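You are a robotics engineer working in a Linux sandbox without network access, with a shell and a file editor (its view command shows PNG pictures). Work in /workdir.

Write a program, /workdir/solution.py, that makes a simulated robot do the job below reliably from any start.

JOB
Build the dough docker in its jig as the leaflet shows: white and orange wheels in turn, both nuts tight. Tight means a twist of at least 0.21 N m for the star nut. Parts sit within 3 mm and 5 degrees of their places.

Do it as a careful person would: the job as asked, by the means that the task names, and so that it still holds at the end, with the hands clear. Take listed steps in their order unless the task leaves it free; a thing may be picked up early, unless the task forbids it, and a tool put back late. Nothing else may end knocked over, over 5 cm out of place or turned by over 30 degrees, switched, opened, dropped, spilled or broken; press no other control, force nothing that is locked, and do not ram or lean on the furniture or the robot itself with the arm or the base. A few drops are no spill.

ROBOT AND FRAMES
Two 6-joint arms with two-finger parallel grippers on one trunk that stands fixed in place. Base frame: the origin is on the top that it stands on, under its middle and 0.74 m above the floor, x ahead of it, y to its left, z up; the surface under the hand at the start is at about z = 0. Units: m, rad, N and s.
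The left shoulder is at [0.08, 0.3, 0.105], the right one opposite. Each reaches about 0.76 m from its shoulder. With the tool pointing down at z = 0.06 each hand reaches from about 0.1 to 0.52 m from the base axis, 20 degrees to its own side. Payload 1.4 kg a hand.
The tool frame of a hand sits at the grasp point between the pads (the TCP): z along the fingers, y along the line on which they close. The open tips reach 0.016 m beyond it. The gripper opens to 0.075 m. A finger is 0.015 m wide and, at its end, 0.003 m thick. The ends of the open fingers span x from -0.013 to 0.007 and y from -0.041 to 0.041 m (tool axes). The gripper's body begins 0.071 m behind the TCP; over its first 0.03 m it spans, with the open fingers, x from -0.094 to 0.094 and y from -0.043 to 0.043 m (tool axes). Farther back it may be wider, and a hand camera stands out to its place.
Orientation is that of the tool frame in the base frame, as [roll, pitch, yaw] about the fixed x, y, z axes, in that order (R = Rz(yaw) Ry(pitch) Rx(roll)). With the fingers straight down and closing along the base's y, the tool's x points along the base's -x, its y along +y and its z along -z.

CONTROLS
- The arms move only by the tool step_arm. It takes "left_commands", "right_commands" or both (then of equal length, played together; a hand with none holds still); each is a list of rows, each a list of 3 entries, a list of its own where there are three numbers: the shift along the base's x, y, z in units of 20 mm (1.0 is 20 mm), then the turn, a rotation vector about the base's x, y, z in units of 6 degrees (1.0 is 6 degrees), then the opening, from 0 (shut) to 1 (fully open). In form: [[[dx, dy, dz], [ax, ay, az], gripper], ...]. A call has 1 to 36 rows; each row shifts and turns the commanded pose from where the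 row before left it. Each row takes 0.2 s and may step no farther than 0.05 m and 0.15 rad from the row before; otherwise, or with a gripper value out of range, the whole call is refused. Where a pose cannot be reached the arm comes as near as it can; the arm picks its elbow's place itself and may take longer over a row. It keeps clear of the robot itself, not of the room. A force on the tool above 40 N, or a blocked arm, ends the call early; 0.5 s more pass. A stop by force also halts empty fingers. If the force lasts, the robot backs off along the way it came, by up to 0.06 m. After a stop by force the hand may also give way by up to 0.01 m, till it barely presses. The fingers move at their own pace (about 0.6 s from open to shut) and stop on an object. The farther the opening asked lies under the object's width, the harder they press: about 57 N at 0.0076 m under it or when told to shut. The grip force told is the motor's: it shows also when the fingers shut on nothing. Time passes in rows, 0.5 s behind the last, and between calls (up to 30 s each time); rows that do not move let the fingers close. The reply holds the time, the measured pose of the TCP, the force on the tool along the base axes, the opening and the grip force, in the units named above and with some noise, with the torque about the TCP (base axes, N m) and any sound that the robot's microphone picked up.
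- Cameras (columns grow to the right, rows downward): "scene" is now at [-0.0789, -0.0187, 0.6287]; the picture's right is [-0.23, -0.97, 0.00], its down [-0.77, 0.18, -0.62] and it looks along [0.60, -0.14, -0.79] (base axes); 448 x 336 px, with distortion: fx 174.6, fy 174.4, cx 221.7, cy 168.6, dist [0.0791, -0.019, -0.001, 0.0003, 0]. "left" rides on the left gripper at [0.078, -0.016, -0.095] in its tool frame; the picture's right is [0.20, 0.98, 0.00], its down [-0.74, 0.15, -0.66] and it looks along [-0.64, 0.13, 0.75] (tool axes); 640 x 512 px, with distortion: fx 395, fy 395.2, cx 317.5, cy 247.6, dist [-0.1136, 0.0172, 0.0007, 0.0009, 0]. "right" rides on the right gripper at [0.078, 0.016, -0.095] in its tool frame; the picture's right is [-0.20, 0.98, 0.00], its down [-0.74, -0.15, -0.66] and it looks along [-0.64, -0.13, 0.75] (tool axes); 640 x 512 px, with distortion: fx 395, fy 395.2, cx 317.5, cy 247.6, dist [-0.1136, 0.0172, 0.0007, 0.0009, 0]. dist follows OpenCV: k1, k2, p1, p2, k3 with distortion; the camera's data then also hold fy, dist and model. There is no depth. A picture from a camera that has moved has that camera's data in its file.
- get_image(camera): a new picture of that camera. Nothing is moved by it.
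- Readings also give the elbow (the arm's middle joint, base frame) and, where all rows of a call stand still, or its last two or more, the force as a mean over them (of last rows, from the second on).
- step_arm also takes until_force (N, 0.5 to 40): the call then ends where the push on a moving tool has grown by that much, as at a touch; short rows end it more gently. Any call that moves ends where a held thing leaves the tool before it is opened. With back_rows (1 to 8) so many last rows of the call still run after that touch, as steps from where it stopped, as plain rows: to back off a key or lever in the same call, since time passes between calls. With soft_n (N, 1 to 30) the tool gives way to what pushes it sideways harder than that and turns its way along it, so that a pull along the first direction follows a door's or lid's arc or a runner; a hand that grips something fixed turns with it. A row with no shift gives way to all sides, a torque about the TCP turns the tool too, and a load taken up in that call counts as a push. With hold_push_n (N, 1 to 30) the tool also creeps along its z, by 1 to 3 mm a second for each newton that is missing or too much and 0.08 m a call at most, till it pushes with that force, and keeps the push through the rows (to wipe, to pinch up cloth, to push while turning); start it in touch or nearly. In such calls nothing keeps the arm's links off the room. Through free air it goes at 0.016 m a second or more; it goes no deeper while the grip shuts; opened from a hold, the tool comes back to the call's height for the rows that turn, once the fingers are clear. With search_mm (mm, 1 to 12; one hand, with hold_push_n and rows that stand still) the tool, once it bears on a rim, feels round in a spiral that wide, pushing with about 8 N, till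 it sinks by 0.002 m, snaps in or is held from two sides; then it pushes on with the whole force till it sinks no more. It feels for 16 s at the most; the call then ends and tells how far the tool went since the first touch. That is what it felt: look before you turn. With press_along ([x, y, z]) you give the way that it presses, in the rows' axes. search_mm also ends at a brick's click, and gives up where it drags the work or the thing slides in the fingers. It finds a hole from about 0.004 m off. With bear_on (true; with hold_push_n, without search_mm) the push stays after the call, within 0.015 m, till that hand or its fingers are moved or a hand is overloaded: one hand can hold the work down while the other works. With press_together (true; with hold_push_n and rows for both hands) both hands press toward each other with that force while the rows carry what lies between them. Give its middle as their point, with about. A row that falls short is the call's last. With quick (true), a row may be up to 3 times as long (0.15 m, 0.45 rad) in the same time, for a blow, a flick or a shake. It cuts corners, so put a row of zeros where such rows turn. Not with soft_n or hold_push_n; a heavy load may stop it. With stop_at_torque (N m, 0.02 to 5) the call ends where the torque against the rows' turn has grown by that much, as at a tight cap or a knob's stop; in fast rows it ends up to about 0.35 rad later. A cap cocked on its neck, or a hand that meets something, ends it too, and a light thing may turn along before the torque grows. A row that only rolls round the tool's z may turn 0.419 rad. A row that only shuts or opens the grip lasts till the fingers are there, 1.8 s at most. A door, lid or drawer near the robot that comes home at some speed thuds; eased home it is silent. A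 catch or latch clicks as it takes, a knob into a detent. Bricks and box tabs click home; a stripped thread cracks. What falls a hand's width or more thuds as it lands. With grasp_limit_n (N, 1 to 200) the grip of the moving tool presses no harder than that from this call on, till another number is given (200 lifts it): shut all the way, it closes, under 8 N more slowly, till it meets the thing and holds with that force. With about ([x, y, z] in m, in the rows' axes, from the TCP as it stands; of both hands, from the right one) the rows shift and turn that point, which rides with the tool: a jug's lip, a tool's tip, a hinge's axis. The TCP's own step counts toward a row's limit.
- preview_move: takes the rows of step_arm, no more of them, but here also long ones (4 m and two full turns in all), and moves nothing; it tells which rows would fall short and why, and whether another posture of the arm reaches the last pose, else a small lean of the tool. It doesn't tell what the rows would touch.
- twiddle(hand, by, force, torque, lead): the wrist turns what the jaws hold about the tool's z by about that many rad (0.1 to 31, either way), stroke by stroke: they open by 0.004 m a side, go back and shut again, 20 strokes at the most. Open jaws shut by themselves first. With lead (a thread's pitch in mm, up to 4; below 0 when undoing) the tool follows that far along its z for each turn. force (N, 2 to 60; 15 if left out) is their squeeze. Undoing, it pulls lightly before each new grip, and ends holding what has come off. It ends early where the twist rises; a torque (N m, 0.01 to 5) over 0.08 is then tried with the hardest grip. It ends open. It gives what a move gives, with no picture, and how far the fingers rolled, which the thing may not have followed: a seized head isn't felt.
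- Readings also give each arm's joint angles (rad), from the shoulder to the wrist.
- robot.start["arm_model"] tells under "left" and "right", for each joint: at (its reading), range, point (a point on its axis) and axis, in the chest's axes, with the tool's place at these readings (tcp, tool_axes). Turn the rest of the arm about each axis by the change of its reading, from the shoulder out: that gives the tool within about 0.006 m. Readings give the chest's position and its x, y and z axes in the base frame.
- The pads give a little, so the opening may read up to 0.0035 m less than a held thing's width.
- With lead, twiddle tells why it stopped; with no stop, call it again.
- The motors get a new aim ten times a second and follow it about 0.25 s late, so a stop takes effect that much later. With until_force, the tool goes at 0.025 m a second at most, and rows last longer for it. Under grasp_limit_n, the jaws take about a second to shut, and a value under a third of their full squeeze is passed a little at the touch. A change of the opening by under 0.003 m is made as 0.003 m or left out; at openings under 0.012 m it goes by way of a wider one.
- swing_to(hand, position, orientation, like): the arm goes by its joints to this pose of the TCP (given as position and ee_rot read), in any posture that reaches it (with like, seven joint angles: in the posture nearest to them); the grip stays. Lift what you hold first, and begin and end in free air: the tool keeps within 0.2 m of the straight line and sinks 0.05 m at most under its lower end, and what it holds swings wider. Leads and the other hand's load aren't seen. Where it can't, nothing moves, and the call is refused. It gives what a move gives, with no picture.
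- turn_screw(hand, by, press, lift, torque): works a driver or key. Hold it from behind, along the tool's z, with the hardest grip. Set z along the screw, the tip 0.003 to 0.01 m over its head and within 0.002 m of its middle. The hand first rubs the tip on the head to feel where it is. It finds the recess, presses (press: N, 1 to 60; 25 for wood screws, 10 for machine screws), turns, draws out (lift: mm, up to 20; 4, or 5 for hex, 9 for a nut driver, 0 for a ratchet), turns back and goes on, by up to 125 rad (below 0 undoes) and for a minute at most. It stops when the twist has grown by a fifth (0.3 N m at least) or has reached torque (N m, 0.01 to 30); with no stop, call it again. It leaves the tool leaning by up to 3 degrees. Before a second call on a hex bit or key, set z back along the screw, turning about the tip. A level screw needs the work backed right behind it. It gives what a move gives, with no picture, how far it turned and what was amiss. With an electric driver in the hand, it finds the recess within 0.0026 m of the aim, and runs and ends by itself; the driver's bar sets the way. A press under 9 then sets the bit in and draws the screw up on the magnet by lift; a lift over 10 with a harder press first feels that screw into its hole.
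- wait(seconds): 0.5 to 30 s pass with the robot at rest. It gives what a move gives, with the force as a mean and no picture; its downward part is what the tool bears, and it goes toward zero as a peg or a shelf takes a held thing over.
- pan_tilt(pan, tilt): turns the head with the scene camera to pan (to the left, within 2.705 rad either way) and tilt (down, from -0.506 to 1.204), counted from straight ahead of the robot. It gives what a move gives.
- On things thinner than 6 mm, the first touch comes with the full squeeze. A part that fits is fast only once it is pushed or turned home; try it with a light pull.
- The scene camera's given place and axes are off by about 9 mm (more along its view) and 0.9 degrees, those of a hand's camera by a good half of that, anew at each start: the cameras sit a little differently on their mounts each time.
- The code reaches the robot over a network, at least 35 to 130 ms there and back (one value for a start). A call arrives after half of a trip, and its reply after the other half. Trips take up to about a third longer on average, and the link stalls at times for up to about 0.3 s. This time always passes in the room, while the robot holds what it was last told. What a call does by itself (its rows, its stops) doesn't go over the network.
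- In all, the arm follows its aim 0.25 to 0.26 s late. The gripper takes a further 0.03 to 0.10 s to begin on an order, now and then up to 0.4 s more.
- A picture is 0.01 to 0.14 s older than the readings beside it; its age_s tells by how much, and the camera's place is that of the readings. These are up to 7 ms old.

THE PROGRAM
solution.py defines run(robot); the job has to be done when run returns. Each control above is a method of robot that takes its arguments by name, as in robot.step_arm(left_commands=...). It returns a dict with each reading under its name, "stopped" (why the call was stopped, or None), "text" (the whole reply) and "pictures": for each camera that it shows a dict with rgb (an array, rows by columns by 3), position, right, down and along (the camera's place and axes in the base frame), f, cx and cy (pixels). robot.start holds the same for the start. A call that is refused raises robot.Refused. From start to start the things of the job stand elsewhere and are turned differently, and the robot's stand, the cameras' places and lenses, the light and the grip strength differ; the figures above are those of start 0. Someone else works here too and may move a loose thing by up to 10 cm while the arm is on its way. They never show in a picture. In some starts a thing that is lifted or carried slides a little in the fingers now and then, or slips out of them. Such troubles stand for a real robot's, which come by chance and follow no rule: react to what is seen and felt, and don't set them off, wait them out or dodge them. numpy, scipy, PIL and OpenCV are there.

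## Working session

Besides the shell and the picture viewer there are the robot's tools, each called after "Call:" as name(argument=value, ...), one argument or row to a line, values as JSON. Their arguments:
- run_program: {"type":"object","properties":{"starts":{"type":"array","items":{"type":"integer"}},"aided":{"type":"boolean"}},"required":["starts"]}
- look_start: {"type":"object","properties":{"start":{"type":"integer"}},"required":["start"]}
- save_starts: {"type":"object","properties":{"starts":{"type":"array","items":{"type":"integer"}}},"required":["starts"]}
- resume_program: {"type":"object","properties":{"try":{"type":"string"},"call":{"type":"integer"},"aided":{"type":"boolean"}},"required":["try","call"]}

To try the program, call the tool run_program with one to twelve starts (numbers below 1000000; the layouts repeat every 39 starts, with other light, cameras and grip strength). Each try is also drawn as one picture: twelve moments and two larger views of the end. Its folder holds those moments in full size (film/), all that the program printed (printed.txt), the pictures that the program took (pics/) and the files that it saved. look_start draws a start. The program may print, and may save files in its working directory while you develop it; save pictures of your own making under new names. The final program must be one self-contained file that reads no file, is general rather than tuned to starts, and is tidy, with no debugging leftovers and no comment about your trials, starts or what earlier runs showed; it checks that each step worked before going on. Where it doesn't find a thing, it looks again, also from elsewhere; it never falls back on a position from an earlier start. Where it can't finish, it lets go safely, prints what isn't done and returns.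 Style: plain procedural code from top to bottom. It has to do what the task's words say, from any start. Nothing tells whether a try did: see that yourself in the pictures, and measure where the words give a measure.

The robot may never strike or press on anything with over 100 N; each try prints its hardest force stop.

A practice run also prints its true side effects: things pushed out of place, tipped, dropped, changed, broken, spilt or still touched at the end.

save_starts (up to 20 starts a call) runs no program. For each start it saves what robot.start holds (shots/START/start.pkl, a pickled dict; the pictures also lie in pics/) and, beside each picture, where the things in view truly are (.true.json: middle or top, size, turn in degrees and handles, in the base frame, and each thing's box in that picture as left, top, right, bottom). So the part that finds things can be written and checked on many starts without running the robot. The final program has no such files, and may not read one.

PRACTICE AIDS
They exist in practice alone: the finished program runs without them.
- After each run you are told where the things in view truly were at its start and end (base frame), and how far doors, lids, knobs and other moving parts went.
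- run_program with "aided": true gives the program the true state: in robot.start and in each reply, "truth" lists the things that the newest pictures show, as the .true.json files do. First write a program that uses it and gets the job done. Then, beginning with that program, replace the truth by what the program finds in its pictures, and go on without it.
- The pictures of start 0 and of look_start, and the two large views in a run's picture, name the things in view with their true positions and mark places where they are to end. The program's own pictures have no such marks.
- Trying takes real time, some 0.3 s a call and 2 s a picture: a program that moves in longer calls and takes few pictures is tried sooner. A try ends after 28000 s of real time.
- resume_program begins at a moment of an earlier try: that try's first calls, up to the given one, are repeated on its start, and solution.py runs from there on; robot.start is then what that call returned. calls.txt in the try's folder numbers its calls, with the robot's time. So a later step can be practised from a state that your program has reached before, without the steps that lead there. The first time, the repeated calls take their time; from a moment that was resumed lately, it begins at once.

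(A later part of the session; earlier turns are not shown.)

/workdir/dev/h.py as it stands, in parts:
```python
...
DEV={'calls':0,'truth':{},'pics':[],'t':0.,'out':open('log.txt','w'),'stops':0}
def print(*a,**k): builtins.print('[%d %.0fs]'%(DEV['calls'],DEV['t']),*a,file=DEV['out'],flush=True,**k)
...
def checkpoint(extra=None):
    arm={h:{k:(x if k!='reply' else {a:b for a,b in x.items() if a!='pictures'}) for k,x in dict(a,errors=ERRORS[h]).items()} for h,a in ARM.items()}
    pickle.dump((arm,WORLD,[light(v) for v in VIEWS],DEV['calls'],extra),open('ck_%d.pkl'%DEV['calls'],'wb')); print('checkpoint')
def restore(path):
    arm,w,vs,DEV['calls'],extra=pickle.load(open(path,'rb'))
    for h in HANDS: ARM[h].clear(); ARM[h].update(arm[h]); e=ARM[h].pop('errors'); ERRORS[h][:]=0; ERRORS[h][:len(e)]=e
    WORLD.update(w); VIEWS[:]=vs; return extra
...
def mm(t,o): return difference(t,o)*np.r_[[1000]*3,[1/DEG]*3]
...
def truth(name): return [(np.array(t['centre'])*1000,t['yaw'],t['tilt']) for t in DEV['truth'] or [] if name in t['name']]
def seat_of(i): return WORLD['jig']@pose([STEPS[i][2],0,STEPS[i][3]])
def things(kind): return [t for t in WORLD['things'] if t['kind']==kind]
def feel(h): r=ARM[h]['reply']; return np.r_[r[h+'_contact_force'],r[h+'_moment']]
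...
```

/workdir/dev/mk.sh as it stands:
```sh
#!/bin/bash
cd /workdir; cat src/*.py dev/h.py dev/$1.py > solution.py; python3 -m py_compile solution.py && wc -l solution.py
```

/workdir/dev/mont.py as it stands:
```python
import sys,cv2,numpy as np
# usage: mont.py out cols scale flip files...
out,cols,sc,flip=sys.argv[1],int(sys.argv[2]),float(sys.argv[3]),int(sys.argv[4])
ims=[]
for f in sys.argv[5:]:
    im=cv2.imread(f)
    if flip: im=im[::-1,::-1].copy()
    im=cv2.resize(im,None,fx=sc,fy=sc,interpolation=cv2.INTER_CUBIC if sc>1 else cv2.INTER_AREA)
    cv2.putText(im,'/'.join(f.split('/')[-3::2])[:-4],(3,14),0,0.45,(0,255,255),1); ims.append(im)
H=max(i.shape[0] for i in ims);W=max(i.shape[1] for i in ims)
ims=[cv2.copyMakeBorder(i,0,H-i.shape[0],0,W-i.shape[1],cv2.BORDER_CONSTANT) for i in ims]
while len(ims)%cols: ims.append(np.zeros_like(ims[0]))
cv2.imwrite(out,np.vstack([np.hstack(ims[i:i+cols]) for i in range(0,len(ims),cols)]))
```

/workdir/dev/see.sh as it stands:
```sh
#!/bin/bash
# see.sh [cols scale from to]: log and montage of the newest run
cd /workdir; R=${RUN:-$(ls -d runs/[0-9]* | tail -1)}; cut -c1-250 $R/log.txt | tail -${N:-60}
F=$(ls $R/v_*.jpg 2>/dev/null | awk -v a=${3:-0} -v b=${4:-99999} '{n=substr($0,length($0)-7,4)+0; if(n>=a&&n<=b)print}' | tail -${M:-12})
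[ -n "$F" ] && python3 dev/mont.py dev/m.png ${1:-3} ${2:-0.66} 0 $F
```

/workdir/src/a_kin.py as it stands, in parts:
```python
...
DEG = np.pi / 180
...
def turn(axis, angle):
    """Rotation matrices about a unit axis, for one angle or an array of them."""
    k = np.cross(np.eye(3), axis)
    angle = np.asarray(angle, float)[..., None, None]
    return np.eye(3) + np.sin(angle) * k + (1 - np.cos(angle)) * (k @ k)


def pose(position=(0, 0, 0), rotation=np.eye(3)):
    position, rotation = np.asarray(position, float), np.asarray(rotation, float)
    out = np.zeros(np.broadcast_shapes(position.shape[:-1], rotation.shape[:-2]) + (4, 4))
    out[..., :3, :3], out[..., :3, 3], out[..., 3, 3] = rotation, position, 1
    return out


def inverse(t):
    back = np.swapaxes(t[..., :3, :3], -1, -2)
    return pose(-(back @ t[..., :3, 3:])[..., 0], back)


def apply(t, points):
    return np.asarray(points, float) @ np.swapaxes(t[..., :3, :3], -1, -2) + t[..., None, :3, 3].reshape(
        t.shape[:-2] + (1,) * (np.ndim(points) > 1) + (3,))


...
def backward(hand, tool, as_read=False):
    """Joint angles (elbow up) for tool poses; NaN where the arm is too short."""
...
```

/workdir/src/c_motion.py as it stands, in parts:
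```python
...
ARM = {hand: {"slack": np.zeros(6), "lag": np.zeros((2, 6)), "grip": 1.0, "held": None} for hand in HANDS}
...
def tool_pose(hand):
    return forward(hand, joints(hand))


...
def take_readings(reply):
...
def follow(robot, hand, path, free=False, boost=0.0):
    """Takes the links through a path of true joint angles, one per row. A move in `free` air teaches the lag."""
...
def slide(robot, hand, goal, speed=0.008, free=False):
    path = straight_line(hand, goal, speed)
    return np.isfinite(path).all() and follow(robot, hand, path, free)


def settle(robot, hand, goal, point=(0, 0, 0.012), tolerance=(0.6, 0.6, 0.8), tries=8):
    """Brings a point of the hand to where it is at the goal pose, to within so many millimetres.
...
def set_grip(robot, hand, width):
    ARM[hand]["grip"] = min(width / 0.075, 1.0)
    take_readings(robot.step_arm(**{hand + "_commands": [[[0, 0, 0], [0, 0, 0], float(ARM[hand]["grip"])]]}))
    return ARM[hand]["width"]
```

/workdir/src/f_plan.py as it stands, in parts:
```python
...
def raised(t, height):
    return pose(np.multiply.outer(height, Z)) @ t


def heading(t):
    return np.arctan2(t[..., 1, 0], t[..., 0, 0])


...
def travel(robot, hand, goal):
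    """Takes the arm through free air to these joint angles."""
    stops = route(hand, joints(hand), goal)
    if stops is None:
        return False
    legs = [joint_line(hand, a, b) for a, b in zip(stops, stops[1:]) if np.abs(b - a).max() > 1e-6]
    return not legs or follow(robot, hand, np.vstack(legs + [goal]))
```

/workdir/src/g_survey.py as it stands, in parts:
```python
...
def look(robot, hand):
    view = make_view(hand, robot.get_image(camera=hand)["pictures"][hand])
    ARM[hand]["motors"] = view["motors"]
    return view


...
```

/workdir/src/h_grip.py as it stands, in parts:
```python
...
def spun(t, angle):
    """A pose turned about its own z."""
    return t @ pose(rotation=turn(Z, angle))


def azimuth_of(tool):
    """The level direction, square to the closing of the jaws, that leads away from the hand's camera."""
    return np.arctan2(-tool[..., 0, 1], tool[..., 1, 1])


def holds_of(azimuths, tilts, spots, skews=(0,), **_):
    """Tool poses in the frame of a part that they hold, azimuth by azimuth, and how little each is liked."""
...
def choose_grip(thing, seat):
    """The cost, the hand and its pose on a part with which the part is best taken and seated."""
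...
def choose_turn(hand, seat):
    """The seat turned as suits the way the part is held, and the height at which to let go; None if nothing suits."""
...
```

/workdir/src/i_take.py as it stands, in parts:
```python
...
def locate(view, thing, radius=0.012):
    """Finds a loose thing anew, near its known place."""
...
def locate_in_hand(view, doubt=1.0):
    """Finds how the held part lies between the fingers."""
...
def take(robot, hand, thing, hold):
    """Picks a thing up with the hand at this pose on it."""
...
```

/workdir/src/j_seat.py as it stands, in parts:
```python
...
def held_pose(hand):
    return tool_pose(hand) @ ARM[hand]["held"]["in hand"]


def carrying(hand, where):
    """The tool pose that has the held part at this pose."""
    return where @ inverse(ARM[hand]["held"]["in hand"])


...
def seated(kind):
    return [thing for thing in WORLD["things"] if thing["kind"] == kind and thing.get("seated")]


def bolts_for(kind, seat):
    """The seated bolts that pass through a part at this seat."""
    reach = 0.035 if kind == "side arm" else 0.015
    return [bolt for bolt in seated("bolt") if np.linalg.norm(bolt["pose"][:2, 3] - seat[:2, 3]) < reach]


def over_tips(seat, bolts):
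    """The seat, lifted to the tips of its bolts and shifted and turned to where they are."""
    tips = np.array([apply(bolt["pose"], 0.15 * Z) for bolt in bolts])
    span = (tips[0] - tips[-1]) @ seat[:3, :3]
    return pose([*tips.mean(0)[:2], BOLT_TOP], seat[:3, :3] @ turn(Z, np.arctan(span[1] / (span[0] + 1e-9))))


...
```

View /workdir/dev/m.png

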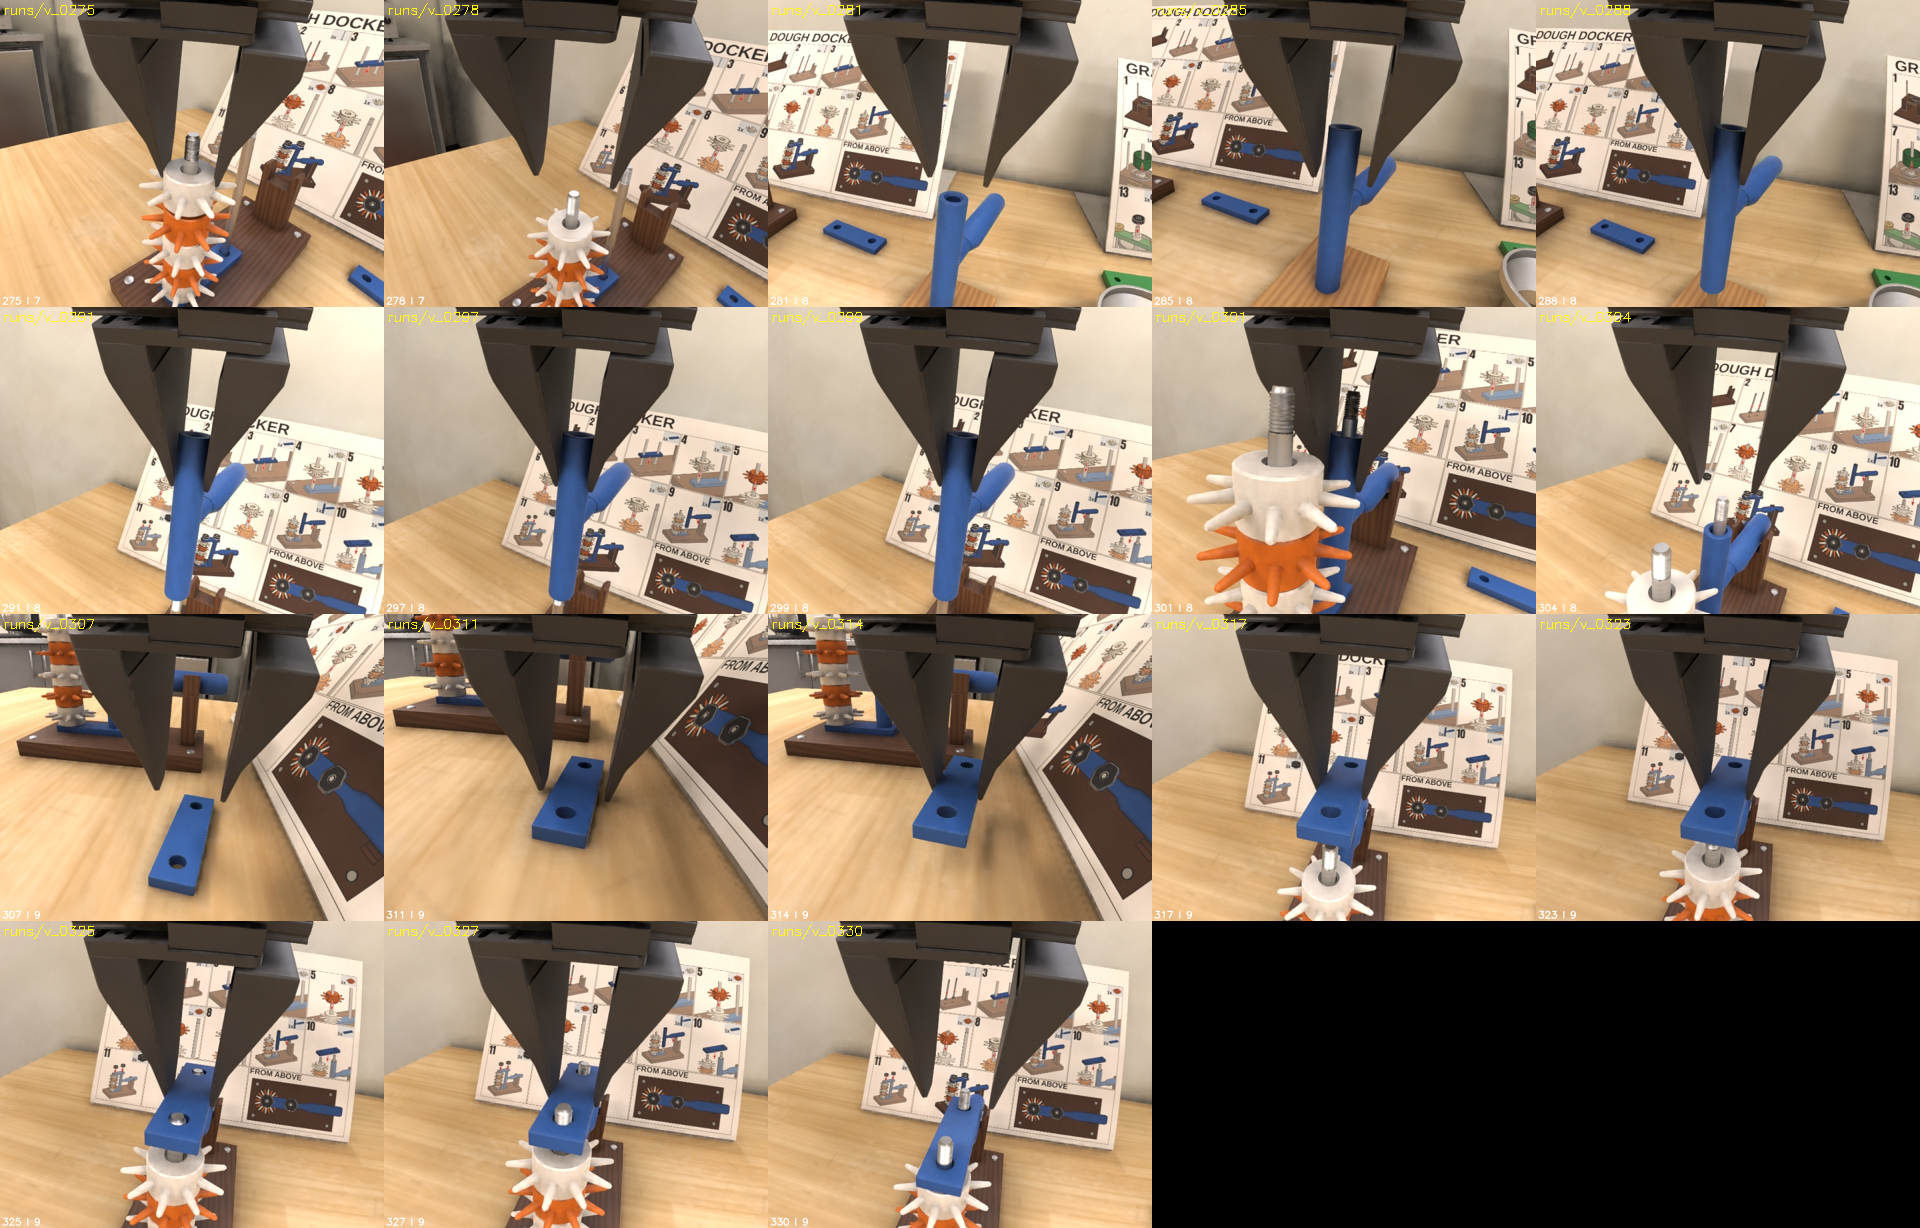

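```bash
cd /workdir
cat > dev/x_n.py <<'E'
def nut_truth(): return [t for t in truth('star nut') if t[0][2]>100]
def main(robot):
    restore('/workdir/runs/018_start33/ck_330.pkl'); take_readings(robot.start); h='left'; seat=seat_of(10)
    for b,i in zip(sorted(seated('bolt'),key=lambda b:-b['pose'][0,3]),(0,1)): b['pose']=seat_of(i)
    opts=[(*choose_grip(t,seat),t) for t in things('nut')]
    cost,h,hold,t=min(opts,key=lambda o:o[0]); print(cost,azimuth_of(hold)/DEG,np.arcsin(np.linalg.norm(hold[:2,2]))/DEG)
    assert take(robot,h,t,hold)
    seat,_=choose_turn(h,seat); seat=spun(seat,60*DEG); bolts=bolts_for('nut',seat)
    assert travel(robot,h,backward(h,carrying(h,raised(seat,0.028))))
    v=look(robot,h); locate_in_hand(v); p=bolts[0]['pose']; print(locate(v,bolts[0],0.004),(apply(bolts[0]['pose'],.15*Z)-apply(p,.15*Z))*1000)
    entry=over_tips(seat,bolts); entry[:2,3]=(entry[:2,3]+seat[:2,3])/2
    slide(robot,h,carrying(h,raised(entry,0.004)),0.003,True)
    settle(robot,h,carrying(h,raised(entry,0.002)),t['in hand'][:3,3],(.5,.5,.8),4); look(robot,h); print('over',mm(entry,held_pose(h)),nut_truth()); checkpoint(entry)
    slide(robot,h,carrying(h,raised(entry,-0.005)),0.002); look(robot,h); print('on',mm(entry,held_pose(h)),feel(h),nut_truth())
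    for k in range(1,5):
        slide(robot,h,carrying(h,spun(raised(entry,-0.005),-30*k*DEG)),0.008); look(robot,h); print('turn',mm(entry,held_pose(h)),feel(h),nut_truth())
    set_grip(robot,h,0.04); look(robot,h); print('open',mm(entry,held_pose(h)),feel(h),nut_truth()); print(DEV['last']['truth'][-3:])
    checkpoint(entry)
E
dev/mk.sh x_n
```

```text
1462 solution.py
```

Call:
resume_program(
  try="018_start33",
  call=330,
  aided=true,
)

```text
start 33: the program ran to its end; ended at 640 s after 31 calls; force stops 0; side effects: none; picture: runs/019_start33/film.png
truly, at the start (base frame, m): long bolt middle [0.281, 0.175, 0.083], turned -104.0 degrees; side arm middle [0.294, 0.305, 0.004], turned -108.0 degrees; long bolt middle [0.324, 0.164, 0.083], turned -104.0 degrees; side arm middle [0.466, 0.287, 0.004], turned -98.0 degrees; pin wheel middle [0.202, 0.431, 0.011], turned -28.0 degrees; pin wheel middle [0.302, 0.571, 0.011], turned 35.0 degrees; pin wheel middle [0.139, 0.531, 0.011], turned 137.0 degrees; pin wheel middle [0.337, 0.695, 0.011], turned -36.0 degrees; pin wheel middle [0.402, 0.575, 0.011], turned -83.0 degrees; docker handle middle [0.433, 0.137, 0.078], turned -104.0 degrees; star nut middle [0.186, 0.211, 0.008], turned 149.0 degrees; star nut middle [0.23, 0.343, 0.008], turned 101.0 degrees; bolt rack middle [0.339, 0.16, 0.035], turned -104.0 degrees; thumb nut middle [0.38, -0.12, 0.007], turned -90.0 degrees; ring burr middle [0.318, -0.46, 0.012], turned -90.0 degrees; grain mill leaflet middle [0.634, -0.25, 0.133], turned -90.0 degrees
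truly, at the end (base frame, m): long bolt middle [0.37, 0.43, 0.085], turned -93.0 degrees; side arm middle [0.342, 0.429, 0.022], turned 180.0 degrees; long bolt middle [0.315, 0.43, 0.085], turned -89.0 degrees; side arm middle [0.342, 0.43, 0.141], turned 180.0 degrees; pin wheel middle [0.315, 0.43, 0.125], turned -72.0 degrees; pin wheel middle [0.315, 0.43, 0.059], turned 34.0 degrees; pin wheel middle [0.315, 0.43, 0.037], turned 109.0 degrees; pin wheel middle [0.315, 0.43, 0.103], turned -108.0 degrees; pin wheel middle [0.315, 0.43, 0.081], turned -37.0 degrees; docker handle middle [0.426, 0.43, 0.082], turned -90.0 degrees; star nut middle [0.186, 0.211, 0.008], turned 149.0 degrees; star nut middle [0.37, 0.43, 0.161], turned 120.0 degrees; dough docker leaflet middle [0.625, 0.419, 0.133], turned -88.0 degrees; ring burr middle [0.318, -0.46, 0.012], turned -90.0 degrees; spindle middle [0.415, -0.522, 0.081], turned -90.0 degrees; bolt rack middle [0.34, 0.163, 0.035], turned -102.0 degrees
calls 361 sim 639 real 120 cpu 2
```

```bash
cd /workdir && N=100 M=18 dev/see.sh 4 0.5 | cut -c1-200
```

```text
[330 0s] 1.1073229701327651 -90.00000000000001 22.00000000000001
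[333 597s] located nut [-1.67 -0.25  0.72  0.01  0.03 -1.05] [230.15 343.45   0.72]
[336 601s] at grip [ 0.18 -0.73 -0.01  0.09  0.03  0.02]
[338 602s] width 30.900000000000002 [ 0.29 -0.81  0.05  0.13  0.08  0.03]
[340 604s] in hand (np.float32(0.86), 45, array([ 0.38, -0.12, -0.11, -0.5 , -0.15,  0.45]))
[343 614s] in hand (np.float32(0.84), 45, array([ 0.03,  0.25,  0.09,  0.3 , -0.05, -0.32]))
[343 614s] True [0.41 1.95 0.18]
[349 624s] over [ 1.31  0.42 -0.81  0.19 -0.55  0.09] [(array([369., 430., 167.]), -120.0, 1)]
[349 624s] checkpoint
[351 626s] on [ 0.8   0.08 -5.37 -0.02 -0.09  0.14] [ 3.    1.4   1.9  -0.04  0.09 -0.01] [(array([369., 430., 162.]), -120.0, 0)]
[353 629s] turn [  0.54   0.63  -5.46  -0.29   0.07 -29.72] [3.1  0.1  1.7  0.03 0.05 0.06] [(array([369., 430., 161.]), -150.0, 0)]
[355 632s] turn [  0.34   0.65  -5.54  -0.24   0.31 -59.56] [3.   0.3  2.   0.02 0.03 0.08] [(array([369., 430., 161.]), -180.0, 1)]
[357 635s] turn [ -0.15   0.39  -5.8   -0.34   0.39 -89.7 ] [-2.2  -2.8  -1.4   0.04 -0.06  0.06] [(array([368., 431., 161.]), 150.0, 1)]
[359 638s] turn [  -0.44    0.8    -5.88   -0.45    0.35 -119.62] [-2.2  -2.9  -2.2   0.02 -0.06  0.09] [(array([369., 431., 161.]), 120.0, 1)]
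[361 639s] open [   1.94    2.02   -6.09    0.17    0.33 -119.97] [-2.   -2.3  -2.2   0.05 -0.01  0.01] [(array([370., 430., 161.]), 120.0, 0)]
[361 639s] [{'name': 'ring burr', 'centre': [0.318, -0.46, 0.012], 'size': [0.051, 0.051, 0.024], 'yaw': -90.0, 'tilt': 0, 'foot_top_z': [0.0, 0.024]}, {'name': 'spindle', 'centre': [0.415, -0.522, 0.
[361 639s] checkpoint
[361 639s] checkpoint
```

View /workdir/dev/m.png

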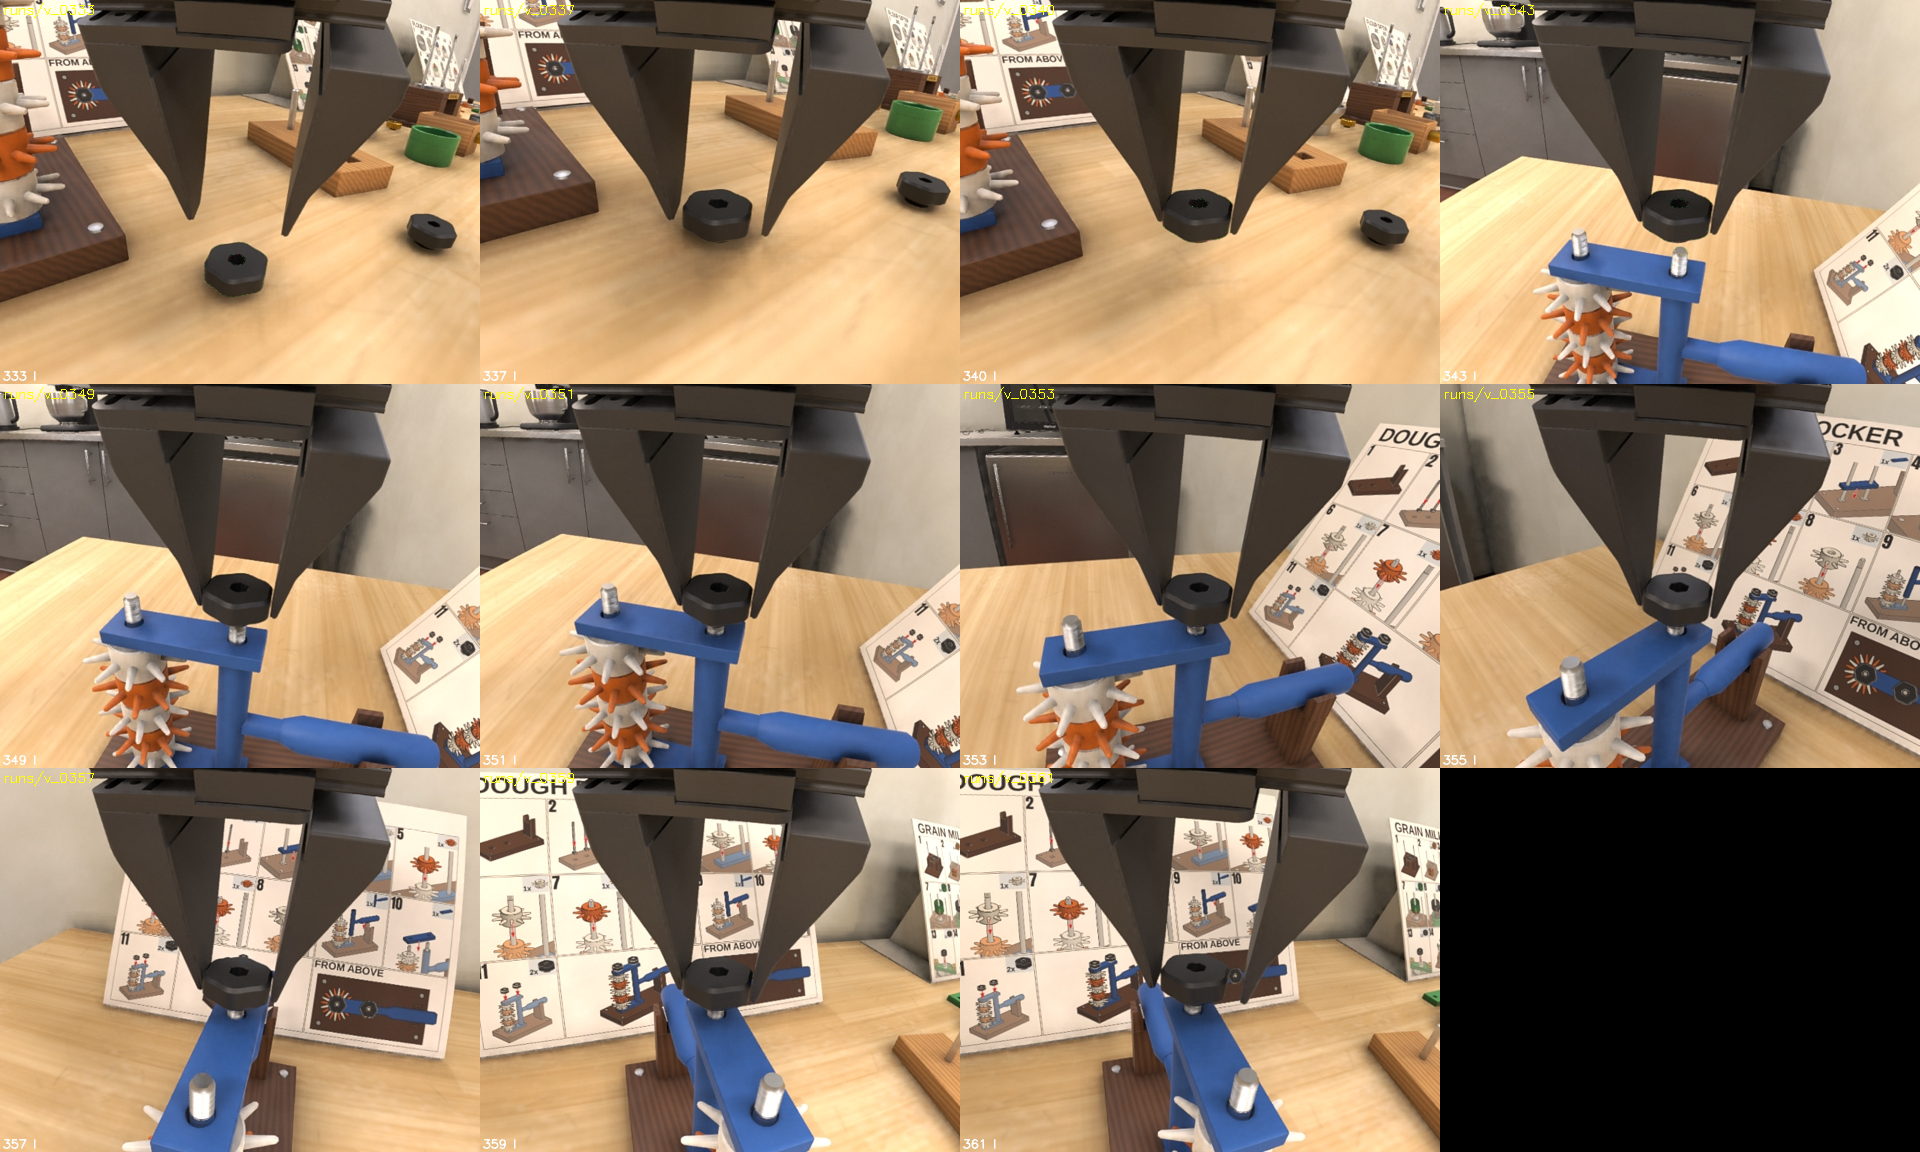

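```bash
cd /workdir && cat > dev/x_n2.py <<'E'
def nut_truth(): return [(t['foot_top_z'],t['yaw'],t['tilt'],t['centre'][:2]) for t in DEV['truth'] if t['name']=='star nut' and t['centre'][2]>.1]
def main(robot):
    entry=restore('/workdir/runs/019_start33/ck_361.pkl'); take_readings(robot.start); h='left'
    entry=pose(entry[:3,3],turn(Z,0)) if entry is not None else None
    t=ARM[h]['held']; c=held_pose(h)[:3,3]-[.0015,.0015,0]; ARM[h]['held']=None
    c=seat_of(10)[:3,3]+[0.0005,0.001,0.003]
    hold=holds_of([0],[22],[(0,0.004)])[0][0]
    def arc(a,b,step=8,dz=0): 
        A=np.linspace(a,b,int(abs(a-b)/step)+2)[1:]*DEG; return backward(h,pose(c+dz*Z,turn(Z,A))@hold)
    now=lambda: (tool_pose(h)@inverse(hold))
    for k in range(30):
        follow(robot,h,arc(heading(now())/DEG,85),True)
        w=set_grip(robot,h,0); f0=feel(h); out=[]
        for a,b in ((85,55),(55,25),(25,-5),(-5,-35)):
            follow(robot,h,arc(a,b)); out.append((heading(now())/DEG-b,feel(h)[5]))
            if feel(h)[5]>0.2: break
        p=(now()[:3,3]-c)*1000
        set_grip(robot,h,0.042)
        if k%3==2 or out[-1][1]>0.2: look(robot,h)
        print(k,'w %.1f'%(w*1000),np.array(out).ravel(),p,nut_truth() if k%3==2 or out[-1][1]>0.2 else '')
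        if k%3==2: checkpoint()
        if out[-1][1]>0.2: break
E
dev/mk.sh x_n2
```

```text
1466 solution.py
```

Call:
resume_program(
  try="019_start33",
  call=361,
  aided=true,
)

```text
start 33: the program ran to its end; ended at 896 s after 138 calls; force stops 0; side effects: none; picture: runs/020_start33/film.png
truly, at the start (base frame, m): long bolt middle [0.281, 0.175, 0.083], turned -104.0 degrees; side arm middle [0.294, 0.305, 0.004], turned -108.0 degrees; long bolt middle [0.324, 0.164, 0.083], turned -104.0 degrees; side arm middle [0.466, 0.287, 0.004], turned -98.0 degrees; pin wheel middle [0.202, 0.431, 0.011], turned -28.0 degrees; pin wheel middle [0.302, 0.571, 0.011], turned 35.0 degrees; pin wheel middle [0.139, 0.531, 0.011], turned 137.0 degrees; pin wheel middle [0.337, 0.695, 0.011], turned -36.0 degrees; pin wheel middle [0.402, 0.575, 0.011], turned -83.0 degrees; docker handle middle [0.433, 0.137, 0.078], turned -104.0 degrees; star nut middle [0.186, 0.211, 0.008], turned 149.0 degrees; star nut middle [0.23, 0.343, 0.008], turned 101.0 degrees; bolt rack middle [0.339, 0.16, 0.035], turned -104.0 degrees; thumb nut middle [0.38, -0.12, 0.007], turned -90.0 degrees; ring burr middle [0.318, -0.46, 0.012], turned -90.0 degrees; grain mill leaflet middle [0.634, -0.25, 0.133], turned -90.0 degrees
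truly, at the end (base frame, m): long bolt middle [0.37, 0.43, 0.085], turned -93.0 degrees; side arm middle [0.342, 0.429, 0.022], turned -180.0 degrees; long bolt middle [0.315, 0.43, 0.085], turned -90.0 degrees; side arm middle [0.342, 0.43, 0.142], turned -179.0 degrees; pin wheel middle [0.315, 0.43, 0.125], turned -73.0 degrees; pin wheel middle [0.315, 0.43, 0.059], turned 33.0 degrees; pin wheel middle [0.315, 0.43, 0.037], turned 109.0 degrees; pin wheel middle [0.315, 0.43, 0.103], turned -109.0 degrees; pin wheel middle [0.315, 0.43, 0.081], turned -39.0 degrees; docker handle middle [0.426, 0.43, 0.082], turned -90.0 degrees; star nut middle [0.186, 0.211, 0.008], turned 149.0 degrees; star nut middle [0.37, 0.43, 0.154], turned 73.0 degrees; dough docker leaflet middle [0.625, 0.419, 0.133], turned -88.0 degrees; ring burr middle [0.318, -0.46, 0.012], turned -90.0 degrees; spindle middle [0.415, -0.522, 0.081], turned -90.0 degrees; bolt rack middle [0.34, 0.163, 0.035], turned -102.0 degrees
calls 499 sim 896 real 852 cpu 2
```

```bash
cd /workdir && N=100 M=18 dev/see.sh 4 0.5 | cut -c1-200; cat runs/020_start33/printed.txt | tail -5; ls runs/020_start33
```

```text
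[368 653s] 0 w 30.7 [0.78 0.04 0.97 0.04 0.96 0.07 0.94 0.09] [-0.8   1.4  -1.81] 
[375 666s] 1 w 30.7 [0.69 0.06 0.92 0.04 0.99 0.11 0.82 0.08] [-0.4   1.33 -2.  ] 
[383 680s] 2 w 30.7 [0.81 0.04 0.85 0.1  0.9  0.07 0.72 0.06] [-0.62  1.46 -3.01] [([0.152, 0.168], 123.0, 0, [0.37, 0.43])]
[383 680s] checkpoint
[390 694s] 3 w 30.4 [0.78 0.09 0.69 0.09 0.77 0.07 0.67 0.08] [ 0.68  0.96 -2.01] 
[397 707s] 4 w 30.4 [0.85 0.03 0.94 0.06 0.67 0.09 0.72 0.11] [ 0.28  0.66 -2.01] 
[405 721s] 5 w 30.4 [0.84 0.08 0.93 0.06 0.68 0.09 1.01 0.09] [ 0.54  1.12 -2.11] [([0.151, 0.167], 125.0, 0, [0.37, 0.43])]
[405 721s] checkpoint
[412 735s] 6 w 30.2 [0.99 0.07 1.05 0.09 0.94 0.06 1.06 0.1 ] [ 0.08  0.54 -1.9 ] 
[419 748s] 7 w 30.2 [0.65 0.07 0.89 0.06 0.87 0.1  0.96 0.06] [-0.03  0.29 -1.6 ] 
[427 762s] 8 w 30.2 [0.85 0.05 0.98 0.14 1.19 0.04 0.9  0.06] [ 0.12  0.04 -1.7 ] [([0.149, 0.165], 127.0, 0, [0.37, 0.43])]
[427 762s] checkpoint
[434 776s] 9 w 30.2 [0.82 0.06 0.81 0.08 0.94 0.07 0.87 0.06] [ 0.41  0.55 -1.1 ] 
[441 789s] 10 w 30.2 [0.76 0.07 0.71 0.07 0.94 0.09 0.96 0.11] [-0.15  0.24 -1.11] 
[449 803s] 11 w 30.0 [0.85 0.08 0.78 0.06 0.99 0.08 0.7  0.05] [ 0.43 -0.2  -1.2 ] [([0.148, 0.164], 128.0, 0, [0.37, 0.43])]
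[449 803s] checkpoint
[456 817s] 12 w 30.0 [1.03 0.07 0.98 0.08 0.99 0.08 1.06 0.11] [-0.46  0.07 -1.11] 
[463 831s] 13 w 30.0 [1.02 0.07 1.05 0.09 0.56 0.06 1.01 0.08] [ 0.24  0.53 -1.4 ] 
[471 845s] 14 w 30.0 [1.1  0.07 0.81 0.04 0.78 0.05 0.88 0.06] [ 0.19 -0.17 -1.61] [([0.147, 0.163], 129.0, 0, [0.37, 0.43])]
[471 845s] checkpoint
[478 858s] 15 w 30.0 [0.97 0.03 0.94 0.11 0.96 0.03 1.13 0.09] [-0.18  0.33 -1.61] 
[485 872s] 16 w 29.8 [1.09 0.07 1.1  0.03 1.06 0.05 0.78 0.04] [ 1.16  0.57 -1.32] 
[493 886s] 17 w 29.8 [0.87 0.05 0.94 0.04 0.9  0.03 0.71 0.05] [ 1.13 -0.05 -1.41] [([0.146, 0.162], 130.0, 0, [0.37, 0.43])]
[493 886s] checkpoint
[499 896s] 18 w 29.8 [0.92 0.09 2.35 0.32] [-1.44 -0.06  0.01] [([0.146, 0.162], 73.0, 0, [0.37, 0.43])]
[499 896s] checkpoint
calls 499 sim 896 real 852 cpu 2
calls.txt
ck_383.pkl
ck_405.pkl
ck_427.pkl
ck_449.pkl
ck_471.pkl
ck_493.pkl
ck_499.pkl
film
film.png
lags.pkl
log.pkl
log.txt
pics
printed.txt
solution.py
v_0383.jpg
v_0405.jpg
v_0427.jpg
v_0449.jpg
v_0471.jpg
v_0493.jpg
v_0499.jpg
```

View /workdir/dev/m.png

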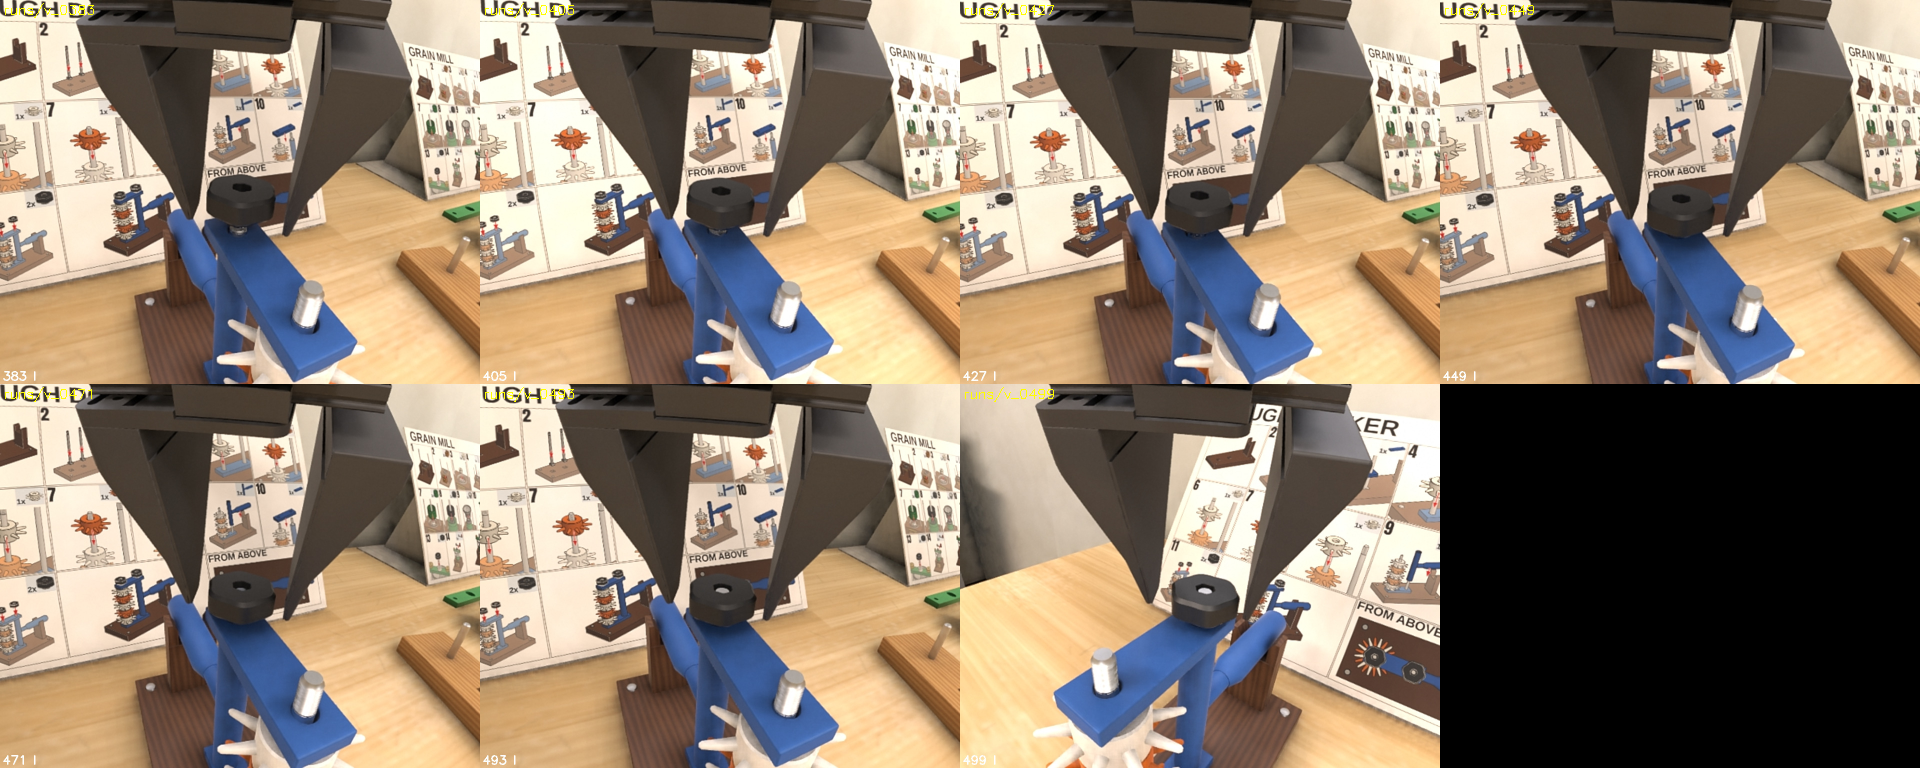

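```bash
cd /workdir
cat > dev/x_n3.py <<'E'
def nut_truth(): return [(t['foot_top_z'],t['yaw'],t['tilt'],t['centre'][:2]) for t in DEV['truth'] if t['name']=='star nut' and t['centre'][2]>.1]
def main(robot):
    restore('/workdir/runs/020_start33/ck_493.pkl'); take_readings(robot.start); h='left'
    c=seat_of(10)[:3,3]+[0.0005,0.001,0.003]
    hold=holds_of([0],[22],[(0,0.004)])[0][0]
    def arc(a,b,step=8,dz=0): 
        A=np.linspace(a,b,int(abs(a-b)/step)+2)[1:]*DEG; return backward(h,pose(c+dz*Z,turn(Z,A))@hold)
    now=lambda: (tool_pose(h)@inverse(hold))
    follow(robot,h,arc(heading(now())/DEG,60),True)
    ARM[h]['grip']=0
    take_readings(robot.step_arm(left_commands=[[[0,0,0],[0,0,0],0]],grasp_limit_n=8)); print(ARM[h]['width'],ARM[h]['reply']['left_finger_force'])
    follow(robot,h,arc(60,24))
    for b in range(20,-22,-4):
        follow(robot,h,arc(b+4,b)); print(b,'lag %.2f'%(heading(now())/DEG-b),feel(h),ARM[h]['reply']['left_finger_force'],ARM[h]['width'])
    look(robot,h); print(nut_truth())
    set_grip(robot,h,0.042); follow(robot,h,arc(heading(now())/DEG,60),True); ARM[h]['grip']=0
    take_readings(robot.step_arm(left_commands=[[[0,0,0],[0,0,0],0]],grasp_limit_n=200)); print(ARM[h]['width'],ARM[h]['reply']['left_finger_force'],feel(h))
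    for b in range(58,20,-2):
        follow(robot,h,arc(b+2,b)); print(b,'lag %.2f'%(heading(now())/DEG-b),feel(h),ARM[h]['reply']['left_finger_force'],ARM[h]['width'])
        if b%10==0: look(robot,h); print(nut_truth())
E
dev/mk.sh x_n3
```

```text
1464 solution.py
```

Call:
resume_program(
  try="020_start33",
  call=493,
  aided=true,
)

```text
start 33: the program ran to its end; ended at 936 s after 40 calls; force stops 0; side effects: docker nut1 is still touched; picture: runs/021_start33/film.png
truly, at the start (base frame, m): long bolt middle [0.281, 0.175, 0.083], turned -104.0 degrees; side arm middle [0.294, 0.305, 0.004], turned -108.0 degrees; long bolt middle [0.324, 0.164, 0.083], turned -104.0 degrees; side arm middle [0.466, 0.287, 0.004], turned -98.0 degrees; pin wheel middle [0.202, 0.431, 0.011], turned -28.0 degrees; pin wheel middle [0.302, 0.571, 0.011], turned 35.0 degrees; pin wheel middle [0.139, 0.531, 0.011], turned 137.0 degrees; pin wheel middle [0.337, 0.695, 0.011], turned -36.0 degrees; pin wheel middle [0.402, 0.575, 0.011], turned -83.0 degrees; docker handle middle [0.433, 0.137, 0.078], turned -104.0 degrees; star nut middle [0.186, 0.211, 0.008], turned 149.0 degrees; star nut middle [0.23, 0.343, 0.008], turned 101.0 degrees; bolt rack middle [0.339, 0.16, 0.035], turned -104.0 degrees; thumb nut middle [0.38, -0.12, 0.007], turned -90.0 degrees; ring burr middle [0.318, -0.46, 0.012], turned -90.0 degrees; grain mill leaflet middle [0.634, -0.25, 0.133], turned -90.0 degrees
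truly, at the end (base frame, m): long bolt middle [0.37, 0.431, 0.085], turned -94.0 degrees; side arm middle [0.342, 0.43, 0.022], turned 179.0 degrees; long bolt middle [0.315, 0.432, 0.085], turned -90.0 degrees; side arm middle [0.342, 0.433, 0.142], turned 179.0 degrees; pin wheel middle [0.314, 0.433, 0.125], turned -74.0 degrees; pin wheel middle [0.315, 0.432, 0.059], turned 32.0 degrees; pin wheel middle [0.315, 0.431, 0.037], turned 108.0 degrees; pin wheel middle [0.314, 0.433, 0.103], turned -110.0 degrees; pin wheel middle [0.315, 0.432, 0.081], turned -40.0 degrees; docker handle middle [0.425, 0.43, 0.082], turned -92.0 degrees; star nut middle [0.186, 0.211, 0.008], turned 149.0 degrees; star nut middle [0.37, 0.433, 0.154], turned 43.0 degrees; dough docker leaflet middle [0.625, 0.419, 0.133], turned -88.0 degrees; ring burr middle [0.318, -0.46, 0.012], turned -90.0 degrees; spindle middle [0.415, -0.522, 0.081], turned -90.0 degrees; bolt rack middle [0.34, 0.163, 0.035], turned -102.0 degrees
calls 533 sim 936 real 135 cpu 2
```

```bash
cd /workdir && N=100 M=0 dev/see.sh 4 0.5 | cut -c1-200
```

```text
[495 891s] 0.0309 10.2
[497 894s] 20 lag 0.96 [-1.5  -1.5  -0.2   0.04 -0.07  0.08] 9.7 0.0307
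[498 896s] 16 lag 1.12 [-2.   -1.7  -0.2   0.07 -0.01  0.12] 8.7 0.0307
[499 897s] 12 lag 1.05 [-1.8  -2.6  -0.8   0.06 -0.02  0.19] 8.9 0.0307
[500 898s] 8 lag 1.20 [-2.5  -2.1  -0.3   0.04 -0.03  0.18] 8.8 0.0307
[501 899s] 4 lag 1.55 [-1.8  -3.2   0.1   0.03 -0.03  0.24] 8.9 0.0307
[502 901s] 0 lag 2.05 [-2.5  -2.    0.1   0.02 -0.02  0.24] 8.7 0.0307
[503 902s] -4 lag 2.16 [-2.7  -2.6   0.2   0.01 -0.03  0.32] 9.3 0.0307
[504 903s] -8 lag 1.73 [-1.9  -3.1  -0.9   0.02 -0.02  0.24] 11.3 0.0311
[505 905s] -12 lag 1.20 [-2.5  -1.8  -1.2   0.08 -0.03  0.19] 9.9 0.0313
[506 906s] -16 lag 1.70 [-2.7  -3.1  -0.6   0.03 -0.02  0.19] 10.7 0.0315
[507 907s] -20 lag 1.09 [-2.3  -2.   -0.4   0.05 -0.01  0.18] 10.7 0.0315
[508 907s] [([0.145, 0.162], 74.0, 0, [0.37, 0.431])]
[511 913s] 0.0298 53.2 [-2.4   0.4  -0.8   0.   -0.07 -0.06]
[512 914s] 58 lag 1.73 [ 2.9   1.    2.3  -0.03  0.17  0.3 ] 52.6 0.0298
[513 915s] 56 lag 2.08 [-2.4  -1.8   1.1  -0.01  0.18  0.31] 53.1 0.0298
[514 916s] 54 lag 2.27 [ 2.    1.3   1.   -0.02  0.02  0.35] 53.7 0.0298
[515 918s] 52 lag 2.69 [-2.9  -1.8   0.6  -0.06 -0.03  0.37] 53.4 0.0298
[516 919s] 50 lag 2.52 [ 4.2  -0.6   3.7  -0.01  0.2   0.44] 52.9 0.0298
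[517 919s] [([0.146, 0.162], 67.0, 1, [0.369, 0.432])]
[518 920s] 48 lag 3.16 [-2.    0.6  -0.3   0.03 -0.18  0.41] 53.1 0.0298
[519 921s] 46 lag 3.22 [ 2.8   1.6   1.9  -0.08  0.01  0.47] 52.5 0.0298
[520 922s] 44 lag 3.47 [-0.9  -1.5   0.5   0.05 -0.1   0.48] 53.1 0.0298
[521 924s] 42 lag 3.42 [ 3.5   1.8   2.9  -0.11  0.11  0.51] 52.8 0.0298
[522 925s] 40 lag 3.87 [-3.   -0.3  -0.5  -0.09 -0.15  0.51] 52.9 0.0298
[523 925s] [([0.145, 0.162], 59.0, 1, [0.37, 0.432])]
[524 926s] 38 lag 3.66 [ 0.1   0.6  -1.3  -0.02 -0.13  0.57] 52.8 0.0298
[525 927s] 36 lag 4.02 [ 1.7   0.3  -2.1   0.01 -0.07  0.59] 52.8 0.0298
[526 929s] 34 lag 4.12 [ 3.5   0.7   1.6  -0.11 -0.03  0.67] 52.7 0.0298
[527 930s] 32 lag 4.48 [-2.3  -1.9  -0.9  -0.1  -0.11  0.72] 52.9 0.0298
[528 931s] 30 lag 4.47 [-1.3  -0.9  -0.6  -0.13 -0.15  0.74] 53.4 0.0298
[529 931s] [([0.145, 0.162], 50.0, 1, [0.37, 0.432])]
[530 932s] 28 lag 4.86 [ 5.    1.2   2.3  -0.03  0.07  0.72] 52.4 0.0298
[531 934s] 26 lag 5.17 [-2.6  -0.9   0.2  -0.09 -0.14  0.77] 53.2 0.0298
[532 935s] 24 lag 5.05 [ 0.9   0.6  -0.4  -0.11 -0.12  0.79] 53.3 0.0298
[533 936s] 22 lag 5.24 [ 3.6   1.1   3.8  -0.13 -0.05  0.84] 53.0 0.03
[533 936s] checkpoint
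```

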